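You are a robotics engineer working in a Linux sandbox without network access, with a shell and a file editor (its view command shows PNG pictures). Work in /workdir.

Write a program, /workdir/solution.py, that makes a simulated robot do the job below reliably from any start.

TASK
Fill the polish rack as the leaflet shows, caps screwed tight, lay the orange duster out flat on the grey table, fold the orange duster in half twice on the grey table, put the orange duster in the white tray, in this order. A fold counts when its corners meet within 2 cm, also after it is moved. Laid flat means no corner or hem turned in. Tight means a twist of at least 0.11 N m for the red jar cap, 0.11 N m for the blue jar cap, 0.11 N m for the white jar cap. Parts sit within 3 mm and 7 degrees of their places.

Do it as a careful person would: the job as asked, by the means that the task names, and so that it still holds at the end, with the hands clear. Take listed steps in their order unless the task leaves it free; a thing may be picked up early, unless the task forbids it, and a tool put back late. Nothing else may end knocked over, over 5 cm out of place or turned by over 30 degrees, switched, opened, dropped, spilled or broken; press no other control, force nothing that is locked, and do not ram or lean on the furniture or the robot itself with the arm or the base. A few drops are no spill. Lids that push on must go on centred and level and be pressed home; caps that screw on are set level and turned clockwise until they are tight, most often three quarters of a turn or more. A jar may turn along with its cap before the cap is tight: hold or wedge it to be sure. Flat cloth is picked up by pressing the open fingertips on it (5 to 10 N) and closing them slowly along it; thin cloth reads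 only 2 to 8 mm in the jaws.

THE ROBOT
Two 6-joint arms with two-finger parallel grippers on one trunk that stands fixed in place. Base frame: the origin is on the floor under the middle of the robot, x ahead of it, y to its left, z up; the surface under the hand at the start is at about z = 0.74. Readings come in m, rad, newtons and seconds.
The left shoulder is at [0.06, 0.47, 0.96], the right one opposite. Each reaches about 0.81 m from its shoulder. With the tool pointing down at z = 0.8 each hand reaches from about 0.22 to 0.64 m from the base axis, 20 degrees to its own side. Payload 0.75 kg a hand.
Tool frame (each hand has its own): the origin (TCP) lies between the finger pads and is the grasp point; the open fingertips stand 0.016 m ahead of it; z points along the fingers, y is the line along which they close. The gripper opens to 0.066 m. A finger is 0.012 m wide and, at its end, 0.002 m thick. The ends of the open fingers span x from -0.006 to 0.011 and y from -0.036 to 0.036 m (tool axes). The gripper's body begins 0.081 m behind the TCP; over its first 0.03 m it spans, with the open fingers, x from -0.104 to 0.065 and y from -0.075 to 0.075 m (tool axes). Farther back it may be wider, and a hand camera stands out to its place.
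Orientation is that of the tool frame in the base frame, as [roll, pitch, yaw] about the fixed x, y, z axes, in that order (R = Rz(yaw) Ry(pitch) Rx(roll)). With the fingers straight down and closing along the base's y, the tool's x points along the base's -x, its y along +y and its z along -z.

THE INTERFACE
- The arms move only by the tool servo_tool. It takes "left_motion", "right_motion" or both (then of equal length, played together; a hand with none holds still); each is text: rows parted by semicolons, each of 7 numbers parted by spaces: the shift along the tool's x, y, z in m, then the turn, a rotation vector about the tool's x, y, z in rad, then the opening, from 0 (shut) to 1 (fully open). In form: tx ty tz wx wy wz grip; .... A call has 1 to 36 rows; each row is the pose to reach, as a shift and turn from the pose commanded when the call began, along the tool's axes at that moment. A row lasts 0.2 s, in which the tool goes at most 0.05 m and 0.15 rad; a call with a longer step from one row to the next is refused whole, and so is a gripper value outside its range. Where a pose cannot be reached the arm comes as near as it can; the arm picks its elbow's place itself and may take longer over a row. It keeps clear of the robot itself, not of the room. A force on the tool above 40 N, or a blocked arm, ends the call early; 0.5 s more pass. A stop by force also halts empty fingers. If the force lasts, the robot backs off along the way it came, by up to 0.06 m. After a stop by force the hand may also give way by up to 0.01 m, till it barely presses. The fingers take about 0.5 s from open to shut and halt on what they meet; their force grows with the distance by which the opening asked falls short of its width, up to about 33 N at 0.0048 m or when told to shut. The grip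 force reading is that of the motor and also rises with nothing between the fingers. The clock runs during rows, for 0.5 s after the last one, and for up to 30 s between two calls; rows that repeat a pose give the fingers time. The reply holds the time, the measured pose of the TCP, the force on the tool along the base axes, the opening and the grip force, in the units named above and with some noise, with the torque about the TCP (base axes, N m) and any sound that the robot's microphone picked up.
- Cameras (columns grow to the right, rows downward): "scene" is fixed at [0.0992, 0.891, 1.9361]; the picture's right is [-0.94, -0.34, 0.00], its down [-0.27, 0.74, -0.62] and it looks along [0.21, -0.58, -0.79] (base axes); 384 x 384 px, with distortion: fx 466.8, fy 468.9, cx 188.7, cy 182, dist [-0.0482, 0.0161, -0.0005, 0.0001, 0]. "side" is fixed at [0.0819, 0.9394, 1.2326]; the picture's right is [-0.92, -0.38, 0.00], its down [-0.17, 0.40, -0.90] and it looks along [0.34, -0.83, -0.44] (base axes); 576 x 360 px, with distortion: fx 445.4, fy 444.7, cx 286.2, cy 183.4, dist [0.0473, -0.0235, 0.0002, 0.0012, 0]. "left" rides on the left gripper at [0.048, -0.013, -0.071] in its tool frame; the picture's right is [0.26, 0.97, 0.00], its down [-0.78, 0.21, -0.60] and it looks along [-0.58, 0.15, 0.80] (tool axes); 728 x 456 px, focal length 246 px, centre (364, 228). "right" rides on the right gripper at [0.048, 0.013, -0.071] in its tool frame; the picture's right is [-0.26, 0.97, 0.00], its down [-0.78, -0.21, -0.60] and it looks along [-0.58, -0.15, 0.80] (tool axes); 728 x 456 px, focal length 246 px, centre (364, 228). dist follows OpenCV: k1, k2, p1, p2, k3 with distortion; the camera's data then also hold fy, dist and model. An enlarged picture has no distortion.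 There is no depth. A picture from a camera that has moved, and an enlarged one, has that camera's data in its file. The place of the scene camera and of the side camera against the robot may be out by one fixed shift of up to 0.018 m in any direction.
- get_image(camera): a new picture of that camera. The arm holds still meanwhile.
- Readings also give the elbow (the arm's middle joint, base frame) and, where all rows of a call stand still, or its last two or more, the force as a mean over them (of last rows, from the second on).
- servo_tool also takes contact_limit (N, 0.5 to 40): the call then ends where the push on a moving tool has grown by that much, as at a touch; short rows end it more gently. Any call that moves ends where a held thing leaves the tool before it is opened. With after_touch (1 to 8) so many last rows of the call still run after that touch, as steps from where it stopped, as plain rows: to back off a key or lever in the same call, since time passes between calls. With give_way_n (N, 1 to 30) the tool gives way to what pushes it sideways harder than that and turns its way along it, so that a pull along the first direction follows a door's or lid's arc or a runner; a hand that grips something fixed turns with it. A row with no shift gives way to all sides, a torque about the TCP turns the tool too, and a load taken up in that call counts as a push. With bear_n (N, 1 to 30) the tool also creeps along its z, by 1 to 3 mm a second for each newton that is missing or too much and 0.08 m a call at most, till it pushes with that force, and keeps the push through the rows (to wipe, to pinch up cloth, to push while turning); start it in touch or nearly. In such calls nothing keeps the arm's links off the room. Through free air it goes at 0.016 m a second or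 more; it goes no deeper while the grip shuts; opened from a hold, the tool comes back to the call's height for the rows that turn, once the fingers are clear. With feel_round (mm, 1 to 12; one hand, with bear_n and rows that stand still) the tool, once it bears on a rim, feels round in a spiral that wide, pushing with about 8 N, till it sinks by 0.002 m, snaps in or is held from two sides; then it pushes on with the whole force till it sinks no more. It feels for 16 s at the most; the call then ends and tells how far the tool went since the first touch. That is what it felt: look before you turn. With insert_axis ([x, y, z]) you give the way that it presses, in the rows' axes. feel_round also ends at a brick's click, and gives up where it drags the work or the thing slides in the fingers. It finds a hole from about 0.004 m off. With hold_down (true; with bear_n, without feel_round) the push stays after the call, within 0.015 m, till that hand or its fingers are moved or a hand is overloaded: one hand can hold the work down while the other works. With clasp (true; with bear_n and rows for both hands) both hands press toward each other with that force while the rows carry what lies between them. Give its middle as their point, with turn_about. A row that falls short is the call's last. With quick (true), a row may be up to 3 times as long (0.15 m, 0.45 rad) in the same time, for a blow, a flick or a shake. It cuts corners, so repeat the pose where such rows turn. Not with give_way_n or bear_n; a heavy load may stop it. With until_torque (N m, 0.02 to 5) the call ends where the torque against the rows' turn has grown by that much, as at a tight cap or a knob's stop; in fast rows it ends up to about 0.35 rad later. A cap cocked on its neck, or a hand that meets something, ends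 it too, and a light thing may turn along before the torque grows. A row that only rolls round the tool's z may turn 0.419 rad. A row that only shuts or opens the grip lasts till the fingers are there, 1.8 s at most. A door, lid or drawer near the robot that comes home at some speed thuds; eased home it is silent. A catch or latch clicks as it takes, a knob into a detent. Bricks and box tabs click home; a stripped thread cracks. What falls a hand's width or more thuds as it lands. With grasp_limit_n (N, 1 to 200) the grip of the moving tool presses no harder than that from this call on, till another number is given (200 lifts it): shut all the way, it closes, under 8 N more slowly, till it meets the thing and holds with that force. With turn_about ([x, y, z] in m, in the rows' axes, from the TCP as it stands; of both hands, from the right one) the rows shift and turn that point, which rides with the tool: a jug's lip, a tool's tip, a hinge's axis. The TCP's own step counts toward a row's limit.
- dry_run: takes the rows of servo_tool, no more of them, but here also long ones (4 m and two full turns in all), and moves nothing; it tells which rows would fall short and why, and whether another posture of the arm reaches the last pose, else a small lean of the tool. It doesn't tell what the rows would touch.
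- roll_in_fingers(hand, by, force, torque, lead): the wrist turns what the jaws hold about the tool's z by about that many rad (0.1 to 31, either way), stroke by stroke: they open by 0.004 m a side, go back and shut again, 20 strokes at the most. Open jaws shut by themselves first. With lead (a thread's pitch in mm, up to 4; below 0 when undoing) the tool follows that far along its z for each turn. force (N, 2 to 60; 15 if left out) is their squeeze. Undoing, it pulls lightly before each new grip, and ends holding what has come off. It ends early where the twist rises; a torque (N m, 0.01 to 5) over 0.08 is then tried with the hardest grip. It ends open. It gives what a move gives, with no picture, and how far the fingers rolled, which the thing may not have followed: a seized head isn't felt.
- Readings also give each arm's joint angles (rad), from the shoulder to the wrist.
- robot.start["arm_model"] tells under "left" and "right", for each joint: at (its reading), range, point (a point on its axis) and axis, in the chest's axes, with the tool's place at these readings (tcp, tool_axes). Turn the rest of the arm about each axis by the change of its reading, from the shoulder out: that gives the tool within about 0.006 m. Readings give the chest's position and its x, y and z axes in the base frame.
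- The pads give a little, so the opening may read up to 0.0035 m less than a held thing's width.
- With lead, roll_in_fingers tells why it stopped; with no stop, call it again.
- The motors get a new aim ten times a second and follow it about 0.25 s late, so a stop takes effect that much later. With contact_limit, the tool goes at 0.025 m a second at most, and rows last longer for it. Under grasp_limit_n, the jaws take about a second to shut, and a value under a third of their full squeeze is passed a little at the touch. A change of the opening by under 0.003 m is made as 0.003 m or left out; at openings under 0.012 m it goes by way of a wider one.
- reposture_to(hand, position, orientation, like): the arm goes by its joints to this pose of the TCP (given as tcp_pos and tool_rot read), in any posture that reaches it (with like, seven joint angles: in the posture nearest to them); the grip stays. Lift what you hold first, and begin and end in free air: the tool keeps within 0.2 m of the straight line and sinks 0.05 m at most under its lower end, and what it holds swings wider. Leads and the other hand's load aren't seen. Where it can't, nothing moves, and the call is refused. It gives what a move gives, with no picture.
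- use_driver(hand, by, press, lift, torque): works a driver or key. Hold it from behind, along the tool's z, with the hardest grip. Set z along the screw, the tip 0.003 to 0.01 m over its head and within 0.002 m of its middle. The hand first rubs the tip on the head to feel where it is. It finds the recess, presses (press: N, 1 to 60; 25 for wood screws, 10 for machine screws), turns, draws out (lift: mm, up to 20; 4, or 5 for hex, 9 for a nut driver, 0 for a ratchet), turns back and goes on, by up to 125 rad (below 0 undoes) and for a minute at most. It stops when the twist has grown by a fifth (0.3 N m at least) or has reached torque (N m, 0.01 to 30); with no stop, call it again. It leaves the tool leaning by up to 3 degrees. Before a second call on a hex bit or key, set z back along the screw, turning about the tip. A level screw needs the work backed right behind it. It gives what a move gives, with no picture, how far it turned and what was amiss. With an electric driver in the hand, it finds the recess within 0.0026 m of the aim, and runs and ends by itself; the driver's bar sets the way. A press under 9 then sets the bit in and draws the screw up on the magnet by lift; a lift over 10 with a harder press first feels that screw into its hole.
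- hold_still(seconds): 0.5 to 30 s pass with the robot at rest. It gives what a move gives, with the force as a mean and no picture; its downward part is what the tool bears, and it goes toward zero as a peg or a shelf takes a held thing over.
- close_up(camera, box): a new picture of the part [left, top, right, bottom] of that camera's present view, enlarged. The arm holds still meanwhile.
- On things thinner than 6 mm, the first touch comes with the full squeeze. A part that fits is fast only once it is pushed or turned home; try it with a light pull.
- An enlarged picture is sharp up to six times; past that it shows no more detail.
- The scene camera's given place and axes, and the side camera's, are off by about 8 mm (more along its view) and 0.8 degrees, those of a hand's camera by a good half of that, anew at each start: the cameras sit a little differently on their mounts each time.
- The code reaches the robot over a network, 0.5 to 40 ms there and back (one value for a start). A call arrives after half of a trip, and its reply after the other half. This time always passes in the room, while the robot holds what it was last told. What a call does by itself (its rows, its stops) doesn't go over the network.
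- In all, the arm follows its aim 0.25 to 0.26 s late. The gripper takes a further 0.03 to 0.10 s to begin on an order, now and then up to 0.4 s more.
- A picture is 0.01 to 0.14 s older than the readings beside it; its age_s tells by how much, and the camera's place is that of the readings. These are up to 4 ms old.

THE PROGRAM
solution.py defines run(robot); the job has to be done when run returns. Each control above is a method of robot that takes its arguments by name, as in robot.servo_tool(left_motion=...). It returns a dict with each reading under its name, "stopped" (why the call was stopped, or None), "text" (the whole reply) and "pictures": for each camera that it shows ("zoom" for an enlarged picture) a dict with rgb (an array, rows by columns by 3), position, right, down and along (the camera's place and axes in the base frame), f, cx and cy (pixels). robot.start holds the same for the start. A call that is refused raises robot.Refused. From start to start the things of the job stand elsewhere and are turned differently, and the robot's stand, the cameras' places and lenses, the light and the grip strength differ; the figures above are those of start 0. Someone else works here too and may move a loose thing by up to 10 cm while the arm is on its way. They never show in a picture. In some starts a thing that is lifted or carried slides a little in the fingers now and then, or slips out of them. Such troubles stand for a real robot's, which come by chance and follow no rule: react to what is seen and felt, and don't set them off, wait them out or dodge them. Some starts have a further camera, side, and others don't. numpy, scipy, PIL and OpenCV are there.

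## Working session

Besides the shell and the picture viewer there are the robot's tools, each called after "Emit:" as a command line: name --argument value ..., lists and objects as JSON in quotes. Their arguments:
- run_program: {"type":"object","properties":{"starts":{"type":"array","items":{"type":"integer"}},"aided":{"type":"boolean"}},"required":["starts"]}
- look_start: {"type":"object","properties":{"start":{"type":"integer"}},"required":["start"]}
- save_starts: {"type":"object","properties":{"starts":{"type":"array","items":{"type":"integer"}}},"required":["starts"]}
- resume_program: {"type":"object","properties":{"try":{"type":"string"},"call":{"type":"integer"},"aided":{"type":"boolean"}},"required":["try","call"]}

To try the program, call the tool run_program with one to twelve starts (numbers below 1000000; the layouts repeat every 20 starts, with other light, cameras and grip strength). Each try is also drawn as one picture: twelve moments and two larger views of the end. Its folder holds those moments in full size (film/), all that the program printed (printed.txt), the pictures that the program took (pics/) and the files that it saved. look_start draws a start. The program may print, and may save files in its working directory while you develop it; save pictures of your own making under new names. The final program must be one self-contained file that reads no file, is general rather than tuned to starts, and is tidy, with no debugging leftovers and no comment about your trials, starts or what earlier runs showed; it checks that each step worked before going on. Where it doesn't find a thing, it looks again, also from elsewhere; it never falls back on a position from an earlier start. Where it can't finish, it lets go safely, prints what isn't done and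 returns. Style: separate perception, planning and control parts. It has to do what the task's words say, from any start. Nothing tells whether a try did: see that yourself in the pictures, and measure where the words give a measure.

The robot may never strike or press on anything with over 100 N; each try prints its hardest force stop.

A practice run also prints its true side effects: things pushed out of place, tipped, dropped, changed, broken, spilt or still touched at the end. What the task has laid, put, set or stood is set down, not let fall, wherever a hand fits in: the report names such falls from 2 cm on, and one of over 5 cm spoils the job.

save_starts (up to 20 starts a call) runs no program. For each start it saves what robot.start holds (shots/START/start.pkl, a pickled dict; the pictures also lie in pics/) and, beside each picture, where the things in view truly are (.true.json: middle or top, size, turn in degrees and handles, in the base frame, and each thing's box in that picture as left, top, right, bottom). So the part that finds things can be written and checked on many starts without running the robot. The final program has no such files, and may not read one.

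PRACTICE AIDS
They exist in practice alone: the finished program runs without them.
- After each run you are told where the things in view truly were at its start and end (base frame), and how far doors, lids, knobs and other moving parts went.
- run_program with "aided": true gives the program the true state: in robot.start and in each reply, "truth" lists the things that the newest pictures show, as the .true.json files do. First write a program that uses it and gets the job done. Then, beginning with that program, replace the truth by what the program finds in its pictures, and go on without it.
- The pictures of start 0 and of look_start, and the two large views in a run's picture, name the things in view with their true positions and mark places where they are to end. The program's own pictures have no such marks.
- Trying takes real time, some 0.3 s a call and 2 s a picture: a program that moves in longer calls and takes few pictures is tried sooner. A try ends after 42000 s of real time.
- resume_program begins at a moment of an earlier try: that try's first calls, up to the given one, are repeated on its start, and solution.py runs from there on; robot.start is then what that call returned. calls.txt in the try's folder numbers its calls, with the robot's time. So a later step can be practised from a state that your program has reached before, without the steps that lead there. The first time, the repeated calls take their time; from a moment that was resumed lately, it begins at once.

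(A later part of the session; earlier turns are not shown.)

View /workdir/view/m.png

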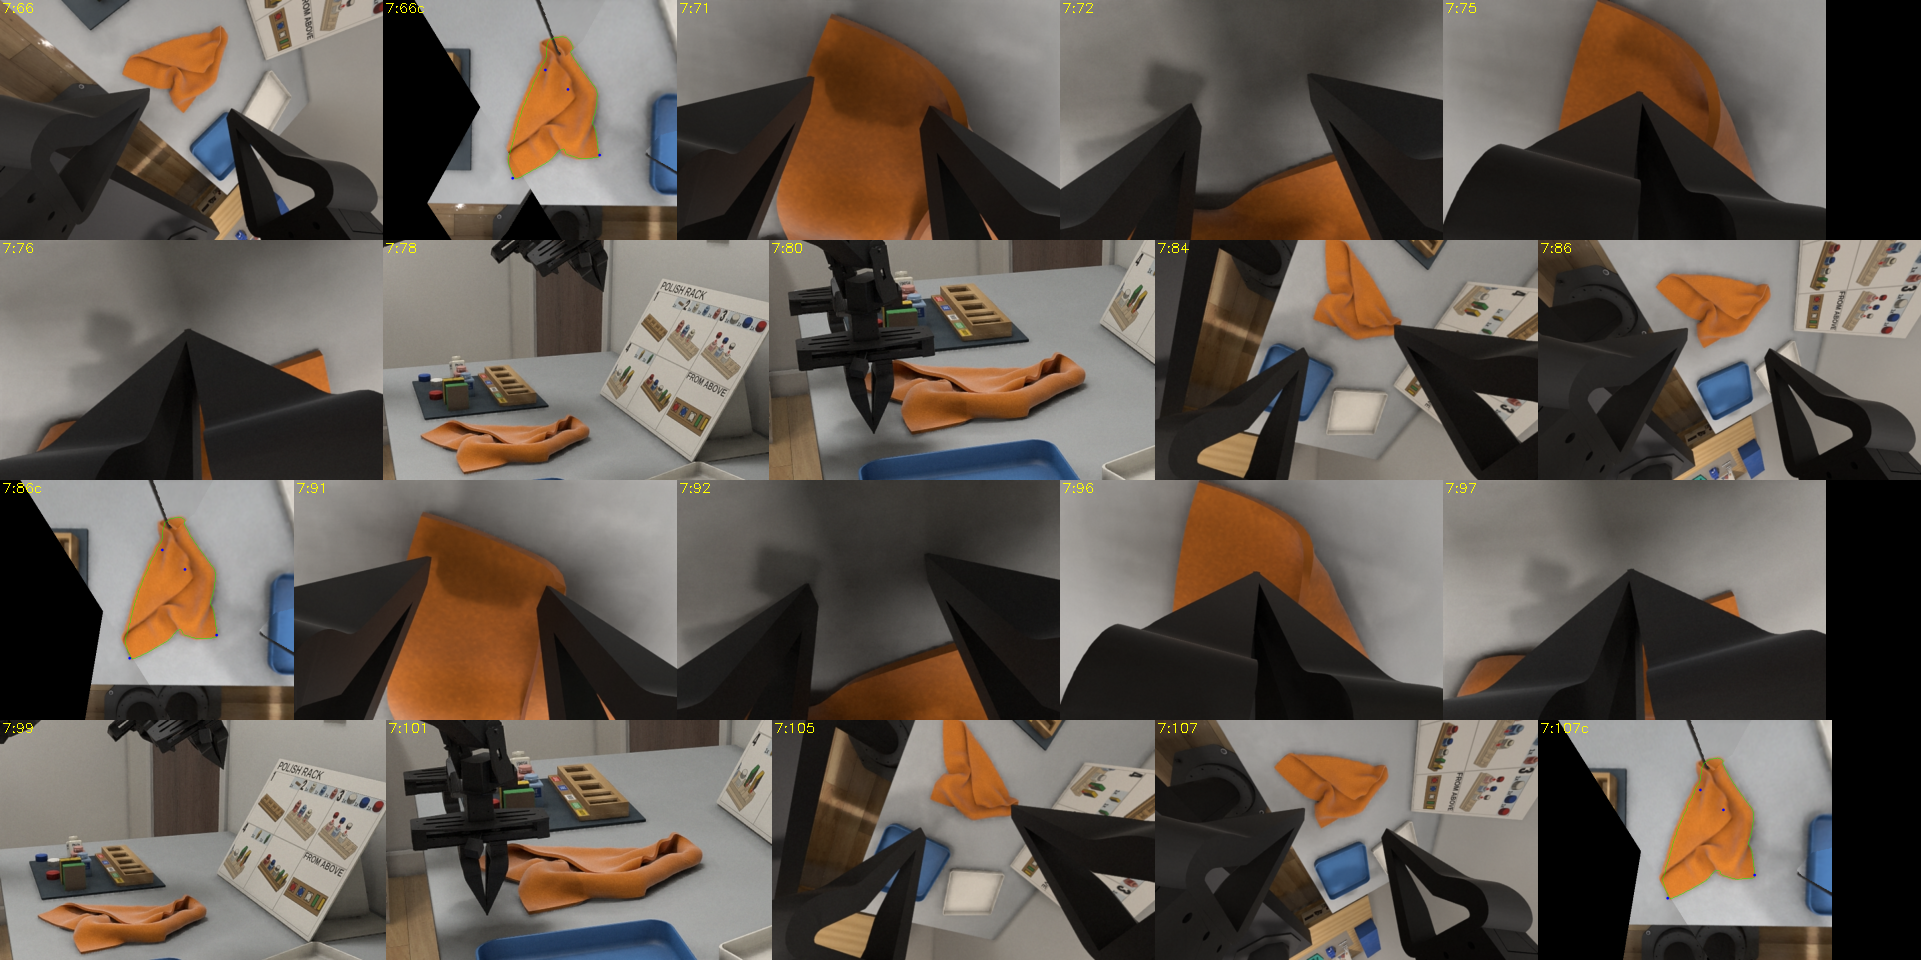

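```bash
cd /workdir && ls && wc -l src/*.py exp/*.py dev/*.py
```

```text
build.py
dev
exp
o.sh
pics
runs
shots
solution.py
src
start0
view
  107 src/a_geometry.py
  196 src/b_control.py
  132 src/c_views.py
   97 src/d_rack.py
   63 src/g_cloth.py
   75 src/h_plan.py
   45 src/j_job.py
   92 exp/cl.py
   20 exp/e1.py
   11 exp/e2.py
   16 exp/e3.py
   22 exp/e4.py
   35 exp/e5.py
   16 exp/e6.py
   14 exp/e7.py
   11 exp/x1.py
   17 exp/x2.py
    7 exp/x3.py
  127 dev/base.py
   43 dev/c1.py
   19 dev/c2.py
   41 dev/c3.py
   37 dev/c4.py
   11 dev/c5.py
   35 dev/c6.py
   18 dev/c7.py
    6 dev/ed.py
   57 dev/harness.py
   21 dev/hx.py
   16 dev/montage.py
   13 dev/sh.py
    7 dev/show.py
   20 dev/t1.py
    8 dev/t2.py
    6 dev/t3.py
    9 dev/t4.py
    6 dev/truth.py
 1476 total
```

```bash
cd /workdir && cat src/a_geometry.py src/b_control.py
```

```text
"""Fill the polish rack, then spread, fold and put away the duster.

The file has five parts: geometry, control, perception, planning and the job itself.
Lengths are in metres and angles in radians. Poses are 4 x 4 matrices in the base frame.
"""
import itertools
from dataclasses import dataclass

import cv2
import numpy as np
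from scipy.optimize import least_squares
from scipy.spatial.transform import Rotation

# ======================================================================================
# Geometry
# ======================================================================================

X, Y, Z = np.eye(3)
TABLE = 0.74
MAT = TABLE + 0.006
FINGERTIP = 0.016
FULL_OPENING = 0.066


class Setback(Exception):
    """A step did not work out."""


def rot(vector):
    return cv2.Rodrigues(np.asarray(vector, float))[0]


def rotvec(matrix):
    return Rotation.from_matrix(matrix).as_rotvec()


def pose(rotation=np.eye(3), position=(0, 0, 0)):
    frame = np.eye(4)
    frame[:3, :3], frame[:3, 3] = rotation, position
    return frame


def nudge(twist):
    """The pose given by three shifts and a rotation vector."""
    return pose(rot(twist[3:6]), twist[:3])


def inv(frame):
    return pose(frame[:3, :3].T, -frame[:3, :3].T @ frame[:3, 3])


def apply(frame, points):
    return np.asarray(points, float) @ frame[:3, :3].T + frame[:3, 3]


def shifted(frame, shift):
    return pose(frame[:3, :3], frame[:3, 3] + shift)


def norm(vectors):
    return np.linalg.norm(vectors, axis=-1)


def unit(vectors):
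    return vectors / np.maximum(norm(vectors), 1e-12)[..., None]


def wrap(angle, period=2 * np.pi):
    return (angle + period / 2) % period - period / 2


def angle_between(a, b):
    return np.arccos(np.clip(unit(a) @ unit(b), -1, 1))


def bearing(vector):
    return np.arctan2(vector[1], vector[0])


def heading(angle):
    return np.array([np.cos(angle), np.sin(angle), 0.0])


def at_height(point, z):
    return np.array([point[0], point[1], z])


def downward(yaw=0.0, lean=0.0, toward=None):
    """Fingers down and turned by yaw, then leaned so that they point to the bearing `toward`."""
    toward = yaw if toward is None else toward
    return rot(lean * heading(toward - np.pi / 2)) @ rot(yaw * Z) @ np.diag([-1.0, 1.0, -1.0])


def rectangle(x, y, length, width, z):
    return np.array([[x + a * length / 2, y + b * width / 2, z] for a, b in ((-1, -1), (1, -1), (1, 1), (-1, 1))])


def along_outline(corners, spacing):
    """Evenly spread points on a closed polygon, and the polygon's direction at each."""
    points, directions = [], []
    for a, b in zip(corners, np.roll(corners, -1, axis=0)):
        count = max(1, round(norm(b - a) / spacing))
        points += [a + (b - a) * (k + 0.5) / count for k in range(count)]
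        directions += [unit(b - a)] * count
    return np.array(points), np.array(directions)


# ======================================================================================
# Control
# ======================================================================================

JOINTS = [0, 1, 3, 4, 5, 6]
FRICTION = np.array([2.0, 12.0, 7.0, 0.5, 3.5, 2.0]) / 1000
ROW_SECONDS = 0.2
MOST_ROWS = 31


class Arm:
    """One arm's kinematics, its calibration and its latest readings."""

    def __init__(self, side, start):
        model = start["arm_model"][side]
        points = np.array(model["point"])[JOINTS] + start["chest position"]
        self.side = side
        self.sense = np.sign(model["axis"][0][2])
        self.shoulder = points[1]
        self.upper = norm(points[2] - points[1])
        self.fore = norm(points[4] - points[2])
        self.hand = norm(np.add(model["tcp"], start["chest position"]) - points[4])
        self.crook = angle_between(points[2] - points[1], Z) * np.sign(points[2][0] - points[1][0]) - model["at"][1]
        self.low, self.high = np.array(model["range"])[JOINTS].T + [[0.04], [-0.04]]
        self.low[2], self.low[4] = self.crook + 0.3, 0.15
        self.errors = np.zeros(15)
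        self.lag = np.zeros(6)
        self.read(start)
        self.grip = min(1.0, self.opening / FULL_OPENING)
        self.mount = inv(self.reported) @ camera_pose(start["pictures"][side])

    def read(self, reply):
        turn = Rotation.from_euler("xyz", reply[self.side + "_tool_rot"]).as_matrix()
        self.reported = pose(turn, reply[self.side + "_tcp_pos"])
        self.joints = self.inverse(self.reported)
        self.opening = reply[self.side + "_opening"]
        self.force = np.array(reply[self.side + "_ft_force"])

    def forward(self, q):
        waist = rot(self.sense * q[0] * Z)
        elbow = self.shoulder + waist @ rot((q[1] + self.crook) * Y) @ Z * self.upper
        forearm = waist @ rot((q[1] + q[2]) * Y)
        tool = forearm @ rot(self.sense * q[3] * Z) @ rot(q[4] * Y) @ rot(self.sense * q[5] * Z)
        return pose(tool, elbow + forearm[:, 2] * self.fore + tool[:, 2] * self.hand)

    def inverse(self, frame):
        wrist = frame[:3, 3] - self.hand * frame[:3, 2] - self.shoulder
        cosine = (wrist @ wrist - self.upper ** 2 - self.fore ** 2) / (2 * self.upper * self.fore)
        bend = np.arccos(np.clip(cosine, -1, 1))
        rise = angle_between(wrist, Z) - np.arctan2(self.fore * np.sin(bend), self.upper + self.fore * np.cos(bend))
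        rest = (rot(bearing(wrist) * Z) @ rot((rise + bend) * Y)).T @ frame[:3, :3]
        return np.array([self.sense * bearing(wrist), rise - self.crook, bend + self.crook,
                         self.sense * bearing(rest[:, 2]), angle_between(rest[:, 2], Z),
                         self.sense * np.arctan2(rest[2, 1], -rest[2, 0])])

    def true_tool(self, joints, errors):
        """The errors are six joint offsets, a shift of the whole arm and a twist of the camera's mount."""
        return shifted(self.forward(joints + errors[:6]), errors[6:9])

    def true_mount(self, errors):
        return nudge(errors[9:]) @ self.mount

    @property
    def tool(self):
        return self.true_tool(self.joints, self.errors)

    def solve(self, frame):
        """The joint readings at which the tool truly has this pose."""
        return self.inverse(shifted(frame, -self.errors[6:9])) - self.errors[:6]

    def reaches(self, frame, margin=0.05):
        joints = self.solve(frame)
        return bool(np.all(joints > self.low + margin) and np.all(joints < self.high - margin)
                    and abs(joints[3]) < 1.7)

    def bearing_to(self, point):
        return bearing(np.asarray(point)[:2] - self.shoulder[:2])

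    def route(self, frames, count):
        """Joint readings for `count` even steps along straight lines through the frames."""
        frames = [self.tool, *frames]
        rolls = [self.solve(frame)[5] for frame in frames]
        route = []
        for progress in np.linspace(0, len(frames) - 1, count + 1)[1:]:
            k = min(int(progress), len(frames) - 2)
            a, b, share = frames[k], frames[k + 1], progress - k
            swing = np.cross(a[:3, 2], b[:3, 2])
            turn = rot(unit(swing) * angle_between(a[:3, 2], b[:3, 2]) * share) @ a[:3, :3]
            joints = self.solve(pose(turn, a[:3, 3] + share * (b[:3, 3] - a[:3, 3])))
            joints[5] = rolls[k] + share * (rolls[k + 1] - rolls[k])
            route.append(np.clip(joints, self.low, self.high))
        return np.array(route)

    def lead(self, route):
        """How far each command has to run ahead of the route to overcome the joints' friction."""
        lag, leads = self.lag, []
        for step in np.diff(np.vstack([self.joints, route]), axis=0):
            lag = np.clip(lag + step * FRICTION / 0.0008, -FRICTION, FRICTION)
            leads.append(lag)
        return np.array(leads)


class Body:
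    """Both arms: turns poses into the robot's calls and keeps the readings up to date."""

    def __init__(self, robot):
        self.robot = robot
        self.left, self.right = self.arms = [Arm(side, robot.start) for side in ("left", "right")]

    def call(self, control, **arguments):
        try:
            reply = getattr(self.robot, control)(**arguments)
        except self.robot.Refused as refusal:
            raise Setback(f"{control} was refused: {refusal}") from refusal
        if "left_tcp_pos" in reply:
            for arm in self.arms:
                arm.read(reply)
        return reply

    def servo(self, rows, **options):
        """Plays rows of seven numbers, given for each arm; steps that are too long are halved."""
        tables = np.array([[[0, 0, 0, 0, 0, 0, arm.grip], *table] for arm, table in rows.items()])
        while True:
            steps = np.diff(tables, axis=1)
            long = np.flatnonzero(np.any((norm(steps[..., :3]) > 0.049) | (norm(steps[..., 3:6]) > 0.147), axis=0))
            if not len(long):
                break
            tables = np.insert(tables, long + 1, tables[:, long] + steps[:, long] / 2, axis=1)
        motions = {arm.side + "_motion": "; ".join(" ".join(f"{value:.5f}" for value in row) for row in table[1:])
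                   for arm, table in zip(rows, tables)}
        reply = self.call("servo_tool", **motions, **options)
        for arm, table in zip(rows, tables):
            arm.grip = table[-1, 6]
        return reply

    def play(self, routes, grip=None, rest=0, **options):
        """Follows joint routes; returns why the robot stopped early, if it did."""
        for first in range(0, len(next(iter(routes.values()))), MOST_ROWS - rest):
            rows, before, leads, aims = {}, {}, {}, {}
            for arm, route in routes.items():
                part = route[first:first + MOST_ROWS - rest]
                lead = arm.lead(part)
                origin = inv(arm.forward(arm.joints + arm.lag))
                steps = [origin @ arm.forward(joints) for joints in part + lead]
                steps += steps[-1:] * rest
                rows[arm] = [[*step[:3, 3], *rotvec(step[:3, :3]), arm.grip if grip is None else grip] for step in steps]
                before[arm], leads[arm], aims[arm] = arm.joints, lead[-1], part[-1] + lead[-1]
            stopped = self.servo(rows, **options)["stopped"]
            for arm in routes:
                stuck = np.clip(aims[arm] - arm.joints, -FRICTION, FRICTION)
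                arm.lag = np.where(np.abs(arm.joints - before[arm]) > 0.003, leads[arm], stuck)
            if stopped:
                return stopped
        return None

    def follow(self, paths, speed=0.19, turn_rate=0.6, **options):
        """Takes each arm through its list of poses, all arms in step."""
        count = 1
        for arm, frames in paths.items():
            if not all(arm.reaches(frame, margin=-0.02) for frame in frames):
                raise Setback(f"the {arm.side} hand cannot reach {np.round(frames[-1][:3, 3], 3)}")
            tools = [arm.forward(joints) for joints in [arm.joints, *arm.route(frames, 6 * len(frames))]]
            for a, b in zip(tools, tools[1:]):
                seconds = max(norm(b[:3, 3] - a[:3, 3]) / speed, norm(rotvec(a[:3, :3].T @ b[:3, :3])) / turn_rate)
                count = max(count, int(np.ceil(6 * seconds / ROW_SECONDS)))
        count *= len(frames)
        return self.play({arm: arm.route(frames, count) for arm, frames in paths.items()}, **options)

    def move(self, goals, **options):
        return self.follow({arm: [frame] for arm, frame in goals.items()}, **options)

    def settle(self, goals, within=0.001, tries=4):
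        """Corrects what a move has left of an error."""
        for _ in range(tries):
            misses = {arm: inv(goal) @ arm.tool for arm, goal in goals.items()}
            astray = {arm: goals[arm] for arm, miss in misses.items()
                      if norm(miss[:3, 3]) > within or norm(rotvec(miss[:3, :3])) > 12 * within}
            if not astray:
                return
            self.move(astray, speed=0.08, rest=1)

    def set_grip(self, arms, opening, rows=2, **options):
        """Moves only the fingers, to an opening in metres."""
        grip = float(np.clip(opening / FULL_OPENING, 0, 1))
        return self.servo({arm: [[0, 0, 0, 0, 0, 0, grip]] * rows for arm in arms}, **options)

    def look(self, arm, points=None, margin=0.02):
        """A picture from the hand's camera, enlarged round the points if any are given."""
        if points is None:
            picture = self.call("get_image", camera=arm.side)["pictures"][arm.side]
        else:
            box = zoom_box(arm.tool @ arm.true_mount(arm.errors), points, margin)
            picture = self.call("close_up", camera=arm.side, box=box)["pictures"]["zoom"]
        return View(picture, arm)
```

```bash
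cd /workdir && cat src/c_views.py src/d_rack.py src/g_cloth.py
```

```text
# ======================================================================================
# Perception: pictures and edges
# ======================================================================================

PICTURE = np.array([728, 456])
FOCAL = 246.0
# Cross-sections of a finger, from its tip back: tool z, half width, thickness.
FINGER = np.array([[17, 6.5, 3], [-22, 12, 24], [-30, 13, 35], [-40, 14, 42], [-56, 16, 42]]) / 1000


def camera_pose(picture):
    axes = np.column_stack([picture["right"], picture["down"], picture["along"]])
    return pose(Rotation.from_matrix(axes).as_matrix(), picture["position"])


def zoom_box(camera, points, margin):
    """The part of a hand camera's view that holds the points, with a margin round them."""
    local = apply(inv(camera), np.atleast_2d(points))
    depth = np.maximum(local[:, 2:], 0.02)
    where, spread = FOCAL * local[:, :2] / depth, FOCAL * margin * norm(local)[:, None] / depth ** 2
    low, high = (where - spread).min(axis=0), (where + spread).max(axis=0)
    half = np.clip(np.max((high - low) / PICTURE), 1 / 6, 1) * PICTURE / 2
    middle = np.clip((PICTURE + low + high) / 2, half, PICTURE - half)
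    return [int(round(value)) for value in (*(middle - half), *(middle + half))]


def pixels(image, where):
    """Interpolates an image at an array of (column, row) places."""
    flat = (where.reshape(-1, 2) - 0.5).astype(np.float32)
    count = len(flat)
    grid = np.resize(flat, (-(-count // 1024), 1024, 2))
    values = cv2.remap(image, grid, None, cv2.INTER_LINEAR, borderMode=cv2.BORDER_CONSTANT)
    return values.reshape(-1, *image.shape[2:])[:count].reshape(*where.shape[:-1], *image.shape[2:])


def pinhole(camera, points, focal=FOCAL, centre=PICTURE / 2):
    local = apply(inv(camera), points)
    return local[..., :2] / np.maximum(local[..., 2:], 1e-3) * focal + centre


def clear_of_fingers(mount, opening, focal=FOCAL, centre=PICTURE / 2):
    """A mask of the pixels that the fingers leave clear."""
    clear = np.zeros(PICTURE[::-1], np.uint8)
    clear[2:-2, 2:-2] = 1
    for side in (-1, 1):
        sections = [[[x, side * (opening / 2 + y), z] for x in (-half, half) for y in (-0.0007, thick)]
                    for z, half, thick in FINGER]
        sections.append([[x, side * (opening / 2 + y), -0.06] for x in (0.02, 0.03) for y in (0, 0.05)])
        for a, b in zip(sections, sections[1:]):
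            corners = np.clip(pinhole(mount, a + b, focal, centre), -2e4, 2e4)
            cv2.fillConvexPoly(clear, cv2.convexHull(corners.astype(np.int32)), 0)
    return clear


class View:
    """A hand camera's picture, with the camera's calibrated pose and the parts that the fingers leave clear."""

    def __init__(self, picture, arm):
        self.rgb = cv2.GaussianBlur(picture["rgb"].astype(np.float32), (0, 0), 0.8)
        self.focal, self.centre = picture["f"], np.array([picture["cx"], picture["cy"]])
        self.joints, self.opening = arm.joints, arm.opening
        self.aim = inv(arm.reported @ arm.mount) @ camera_pose(picture)
        self.locate(arm)

    def locate(self, arm):
        self.tool = arm.true_tool(self.joints, arm.errors)
        self.camera = self.tool @ arm.true_mount(arm.errors) @ self.aim
        self.clear = clear_of_fingers(inv(self.tool) @ self.camera, self.opening, self.focal, self.centre)

    @property
    def eye(self):
        return self.camera[:3, 3]

    def project(self, points, camera=None):
        return pinhole(self.camera if camera is None else camera, points, self.focal, self.centre)

    def on_plane(self, where, z):
        flat = (np.asarray(where, float) - self.centre) / self.focal
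        rays = np.concatenate([flat, np.ones_like(flat[..., :1])], axis=-1) @ self.camera[:3, :3].T
        return self.eye + rays * (z - self.eye[2]) / np.minimum(rays[..., 2:], -1e-3)

    def sees(self, points):
        return pixels(self.clear, self.project(points)) > 0

    def colours(self, points):
        return pixels(self.rgb, self.project(points))

    def white(self):
        """The colour of the grey table, which fills much of the view, in this picture's light."""
        colours = self.rgb[::4, ::4][self.clear[::4, ::4] > 0]
        greys = colours[np.ptp(colours, axis=1) < 0.3 * colours.max(axis=1)]
        if len(greys) < 50:
            return np.full(3, 160.0)
        light = greys.sum(axis=1)
        return np.median(greys[light > 0.75 * np.percentile(light, 90)], axis=0)

    def edges_near(self, points, directions, span):
        """Seeks the strongest edge across each model point, up to `span` metres to either side.

        Returns the places found, the normals there and the edges' strengths (zero where hidden).
        """
        where = self.project(points)
        tangents = unit(self.project(points + 1e-4 * directions) - where)
        normals = np.column_stack([-tangents[:, 1], tangents[:, 0]])
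        width = max(1.5, span * self.focal / norm(points.mean(axis=0) - self.eye))
        steps = np.arange(-width - 1, width + 1.01, 0.5)
        lines = where[:, None] + steps[:, None] * normals[:, None]
        profile = sum(pixels(self.rgb, lines + k * tangents[:, None]) for k in (-1.5, 0, 1.5)) / 3
        slope = norm(profile[:, 2:] - profile[:, :-2]) * (pixels(self.clear, lines)[:, 1:-1] > 0)
        best = np.argmax(slope[:, 1:-1] * (1 - 0.3 * (steps[2:-2] / width) ** 2), axis=1) + 1
        before, peak, after = (slope[np.arange(len(best)), best + k] for k in (-1, 0, 1))
        offset = steps[best + 1] + 0.5 * np.clip((before - after) / np.minimum(2 * (before + after - 2 * peak), -1e-6), -1, 1)
        summit = (peak >= np.maximum(before, after)) & (np.minimum(before, after) > 0)
        return where + offset[:, None] * normals, normals, peak * summit


class Chart:
    """A grid on a level plane, onto which pictures are laid as if seen from above."""

    def __init__(self, low, high, z, cell):
        self.low, self.z, self.cell = np.array(low[:2], float), z, cell
        xs, ys = (np.arange(a, b, cell) for a, b in zip(low[:2], high[:2]))
        self.points = np.stack([*np.meshgrid(xs, ys), np.full((len(ys), len(xs)), z)], axis=-1)

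    def place(self, cells):
        flat = self.low + np.asarray(cells, float) * self.cell
        return np.concatenate([flat, np.full_like(flat[..., :1], self.z)], axis=-1)

    def cells(self, points):
        return (np.asarray(points)[..., :2] - self.low) / self.cell


# ======================================================================================
# Perception: the rack, which also serves to calibrate the arms
# ======================================================================================

# The rack's frame lies on the mat, with x pointing away from the labels.
RACK_TOP = 0.026
RACK_FLOOR = 0.008
POCKETS = {"coarse": 0.0955, "fine": 0.0355, "finish": -0.0245, "rough": -0.0725, "smooth": -0.1125}
POCKET_X = 0.005
RACK_OUTLINE = rectangle(0, 0, 0.082, 0.256, RACK_TOP)
RACK_MOUTHS = [rectangle(POCKET_X, y, *((0.0392, 0.0392) if y > -0.05 else (0.0512, 0.0232)), RACK_TOP)
               for y in POCKETS.values()]
RACK_LABELS = [rectangle(-0.032, y, 0.014, 0.032, 0.0085) for y in POCKETS.values()]
RACK_FACES = [rectangle(0.009, 0, 0.064, 0.256, RACK_TOP), *RACK_MOUTHS, *RACK_LABELS]
RACK_EDGES = [np.vstack(lists) for lists in zip(*(along_outline(face, 0.003) for face in RACK_FACES))]
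RACK_MARKS = np.vstack([RACK_FACES[0], RACK_LABELS[0][:1], RACK_LABELS[-1][:1]])


def rack_pose(x, y, yaw):
    return pose(rot(yaw * Z), [x, y, MAT])


def rack_candidates(view, low, high, yaws):
    """Poses at which a view from above shows lines like the rack's, on wood-coloured ground."""
    chart = Chart(np.subtract(low, 0.15), np.add(high, 0.15), MAT + RACK_TOP, 0.002)
    seen = view.sees(chart.points)
    colours = view.colours(chart.points) / view.white() + 0.03
    wood = np.clip((colours[..., 0] - colours[..., 2]) / (colours[..., 0] + colours[..., 2]), 0, 0.2) * 5 * seen
    shade = np.log(colours.sum(axis=2)).astype(np.float32)
    slope = cv2.Sobel(shade, -1, 1, 0) + 1j * cv2.Sobel(shade, -1, 0, 1)
    lines = slope ** 2 / (np.abs(slope) ** 2 + 0.3) * cv2.erode(seen.astype(np.uint8), np.ones((5, 5)))
    layers = cv2.GaussianBlur(np.dstack([lines.real, lines.imag, wood]).astype(np.float32), (0, 0), 1.2)
    found = []
    for yaw, scale in itertools.product(yaws, (0.95, 1.0, 1.05)):
        def cells(points):
            return np.round((points @ rot(yaw * Z).T)[:, :2] * scale / chart.cell + 75).astype(np.int32)
        stencil = np.zeros((151, 151, 3), np.float32)
        for margin, weight in ((0.02, -0.04), (0.0, 0.02)):
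            cv2.fillConvexPoly(stencil, cells(RACK_OUTLINE + margin * np.sign(RACK_OUTLINE)), (0, 0, weight))
        columns, rows = cells(RACK_EDGES[0]).T
        across = 2 * (bearing(RACK_EDGES[1].T) + yaw + np.pi / 2)
        stencil[rows, columns, :2] = np.column_stack([np.cos(across), np.sin(across)])
        _, score, _, where = cv2.minMaxLoc(cv2.matchTemplate(layers, stencil, cv2.TM_CCORR))
        found.append((score, yaw, scale, chart.place(np.add(where, 75))))
    found.sort(key=lambda candidate: -candidate[0])
    return [pose(rot(yaw * Z), view.eye + (centre - view.eye) / scale - RACK_TOP * Z)
            for _, yaw, scale, centre in found]


def fit_rack(view, rack, spans=(0.006, 0.004, 0.003, 0.002, 0.0015)):
    """Draws a rack pose onto the picture's edges; also returns the shares of its edges in view and matched."""
    points, directions = RACK_EDGES
    for span in spans:
        places, normals, strength = view.edges_near(apply(rack, points), directions @ rack[:3, :3].T, span)
        good = strength > 3
        if good.sum() < 60:
            return rack, 0.0, 0.0
        size = norm(rack[:3, 3] - view.eye) / view.focal

        def misses(twist):
            where = view.project(apply(rack @ nudge(twist), points[good]))
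            return np.r_[((where - places[good]) * normals[good]).sum(axis=1) * size, twist[3:5] * 0.002]

        fit = least_squares(misses, np.zeros(6), loss="cauchy", f_scale=span / 5, x_scale=0.01)
        rack = rack @ nudge(fit.x)
    visible = view.sees(apply(rack, points))
    return rack, visible.mean(), np.sum(np.abs(fit.fun) < max(0.0007, 0.7 * size)) / max(visible.sum(), 1)


def spot_rack(view, low, high, yaws):
    """The rack's pose as this view alone gives it, or None."""
    fits = [fit_rack(view, rack) for rack in rack_candidates(view, low, high, yaws)[:4]]
    rack, visible, matched = max(fits, key=lambda fit: fit[2] * min(fit[1], 0.7))
    return rack if visible > 0.45 and matched > 0.45 and angle_between(rack[:3, 2], Z) < 0.2 else None


def calibrate(arm, sightings, rack, free_rack):
    """Fits the arm's errors to (view, pixels of the rack's marks) pairs; returns the rack's pose and the misfit."""
    slack = np.r_[0.02, 0.02, 0.02, 0.06, 0.06, 0.06, [0.01] * 3, [0.008] * 3, [0.01] * 3]
    slack[[0, 6, 7]] *= 0.1 if free_rack else 2

    def rack_at(values):
        return rack @ nudge([values[15], values[16], 0, 0, 0, values[17]]) if free_rack else rack

    def misses(values):
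        errors, marks = values[:15], apply(rack_at(values), RACK_MARKS)
        mount = arm.true_mount(errors)
        pixel_misses = [(view.project(marks, arm.true_tool(view.joints, errors) @ mount @ view.aim) - seen).ravel()
                        * FOCAL / view.focal for view, seen in sightings]
        return np.r_[np.concatenate(pixel_misses), 0.5 * errors / slack, values[15:]]

    fit = least_squares(misses, np.r_[arm.errors, 0, 0, 0], x_scale=0.01)
    fit = least_squares(misses, fit.x, loss="cauchy", x_scale=0.01)
    arm.errors = fit.x[:15]
    return rack_at(fit.x), np.abs(fit.fun[:-18]).reshape(len(sightings), -1).mean(axis=1)


# ======================================================================================
# Perception: the duster
# ======================================================================================

SIDE = 0.27
THICKNESS = 0.004
STEP = 0.002


def orangeness(colours, white):
    """Above zero for the duster's colour, below it for everything else."""
    red, green, blue = np.moveaxis(colours / white + 0.01, -1, 0)
    return np.minimum(np.log(red / green) - 0.31, np.log(green / blue) - 0.12)


def evenly_spaced(outline):
    """A closed outline, smoothed, running anticlockwise in steps of STEP."""
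    if np.cross(outline, np.roll(outline, -1, axis=0))[:, 2].sum() < 0:
        outline = outline[::-1]
    outline = np.mean([np.roll(outline, shift, axis=0) for shift in range(-2, 3)], axis=0)
    way = np.r_[0, np.cumsum(norm(np.diff(outline, axis=0)))]
    return np.column_stack([np.interp(np.arange(0, way[-1] + STEP / 2, STEP), way, values) for values in outline.T])


class Spread:
    """The duster's outline, as far as all the views agree on it."""

    def __init__(self, views, z=TABLE + THICKNESS):
        self.chart = chart = Chart((0.15, -0.7), (0.85, 0.6), z, 0.0015)
        seen = np.array([view.sees(chart.points) for view in views])
        orange = np.array([orangeness(view.colours(chart.points), view.white()) > 0 for view in views]) & seen
        mask = (orange.any(axis=0) & (orange == seen).all(axis=0)).astype(np.uint8)
        mask = cv2.morphologyEx(cv2.morphologyEx(mask, cv2.MORPH_CLOSE, np.ones((3, 3))), cv2.MORPH_OPEN, np.ones((3, 3)))
        contours, _ = cv2.findContours(mask, cv2.RETR_EXTERNAL, cv2.CHAIN_APPROX_NONE)
        contour = max(contours, key=cv2.contourArea, default=np.zeros((1, 1, 2), np.int32))
        self.area = cv2.contourArea(contour) * chart.cell ** 2
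        self.outline = evenly_spaced(chart.place(contour[:, 0]))
        self.mask = cv2.drawContours(np.zeros_like(mask), [contour], -1, 1, cv2.FILLED)
        self.centre = chart.points[self.mask > 0].mean(axis=0)
        blind = cv2.dilate((~seen.any(axis=0)).astype(np.uint8), np.ones((7, 7)))
        self.unseen = self.outline[pixels(blind, chart.cells(self.outline) + 0.5) > 0]

    def at(self, index):
        return self.outline[np.asarray(index) % len(self.outline)]

    def angles(self, reach):
        """The outline's inner angle at each of its points, measured over `reach` steps to either side."""
        ahead, behind = (np.roll(self.outline, shift, axis=0) - self.outline for shift in (-reach, reach))
        return (bearing(behind.T) - bearing(ahead.T)) % (2 * np.pi)

    def tips(self):
        """The outline's sharp points: their indices, and how much each looks like a corner of the duster."""
        near, middle, far = (self.angles(reach) for reach in (8, 14, 20))
        sharpness = near + middle
        sharpest = np.min([np.roll(sharpness, shift) for shift in range(-10, 11)], axis=0)
        found = np.flatnonzero((sharpness == sharpest) & (middle < 2.3))
        misfit = ((near - 1.75) / 0.5) ** 2 + ((middle - 1.65) / 0.45) ** 2 + ((far - 1.6) / 0.5) ** 2
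        return found, np.exp(-misfit[found] / 2)

    def inward(self, index):
        return unit(np.cross(Z, self.at(index + 5) - self.at(index - 5)))
```

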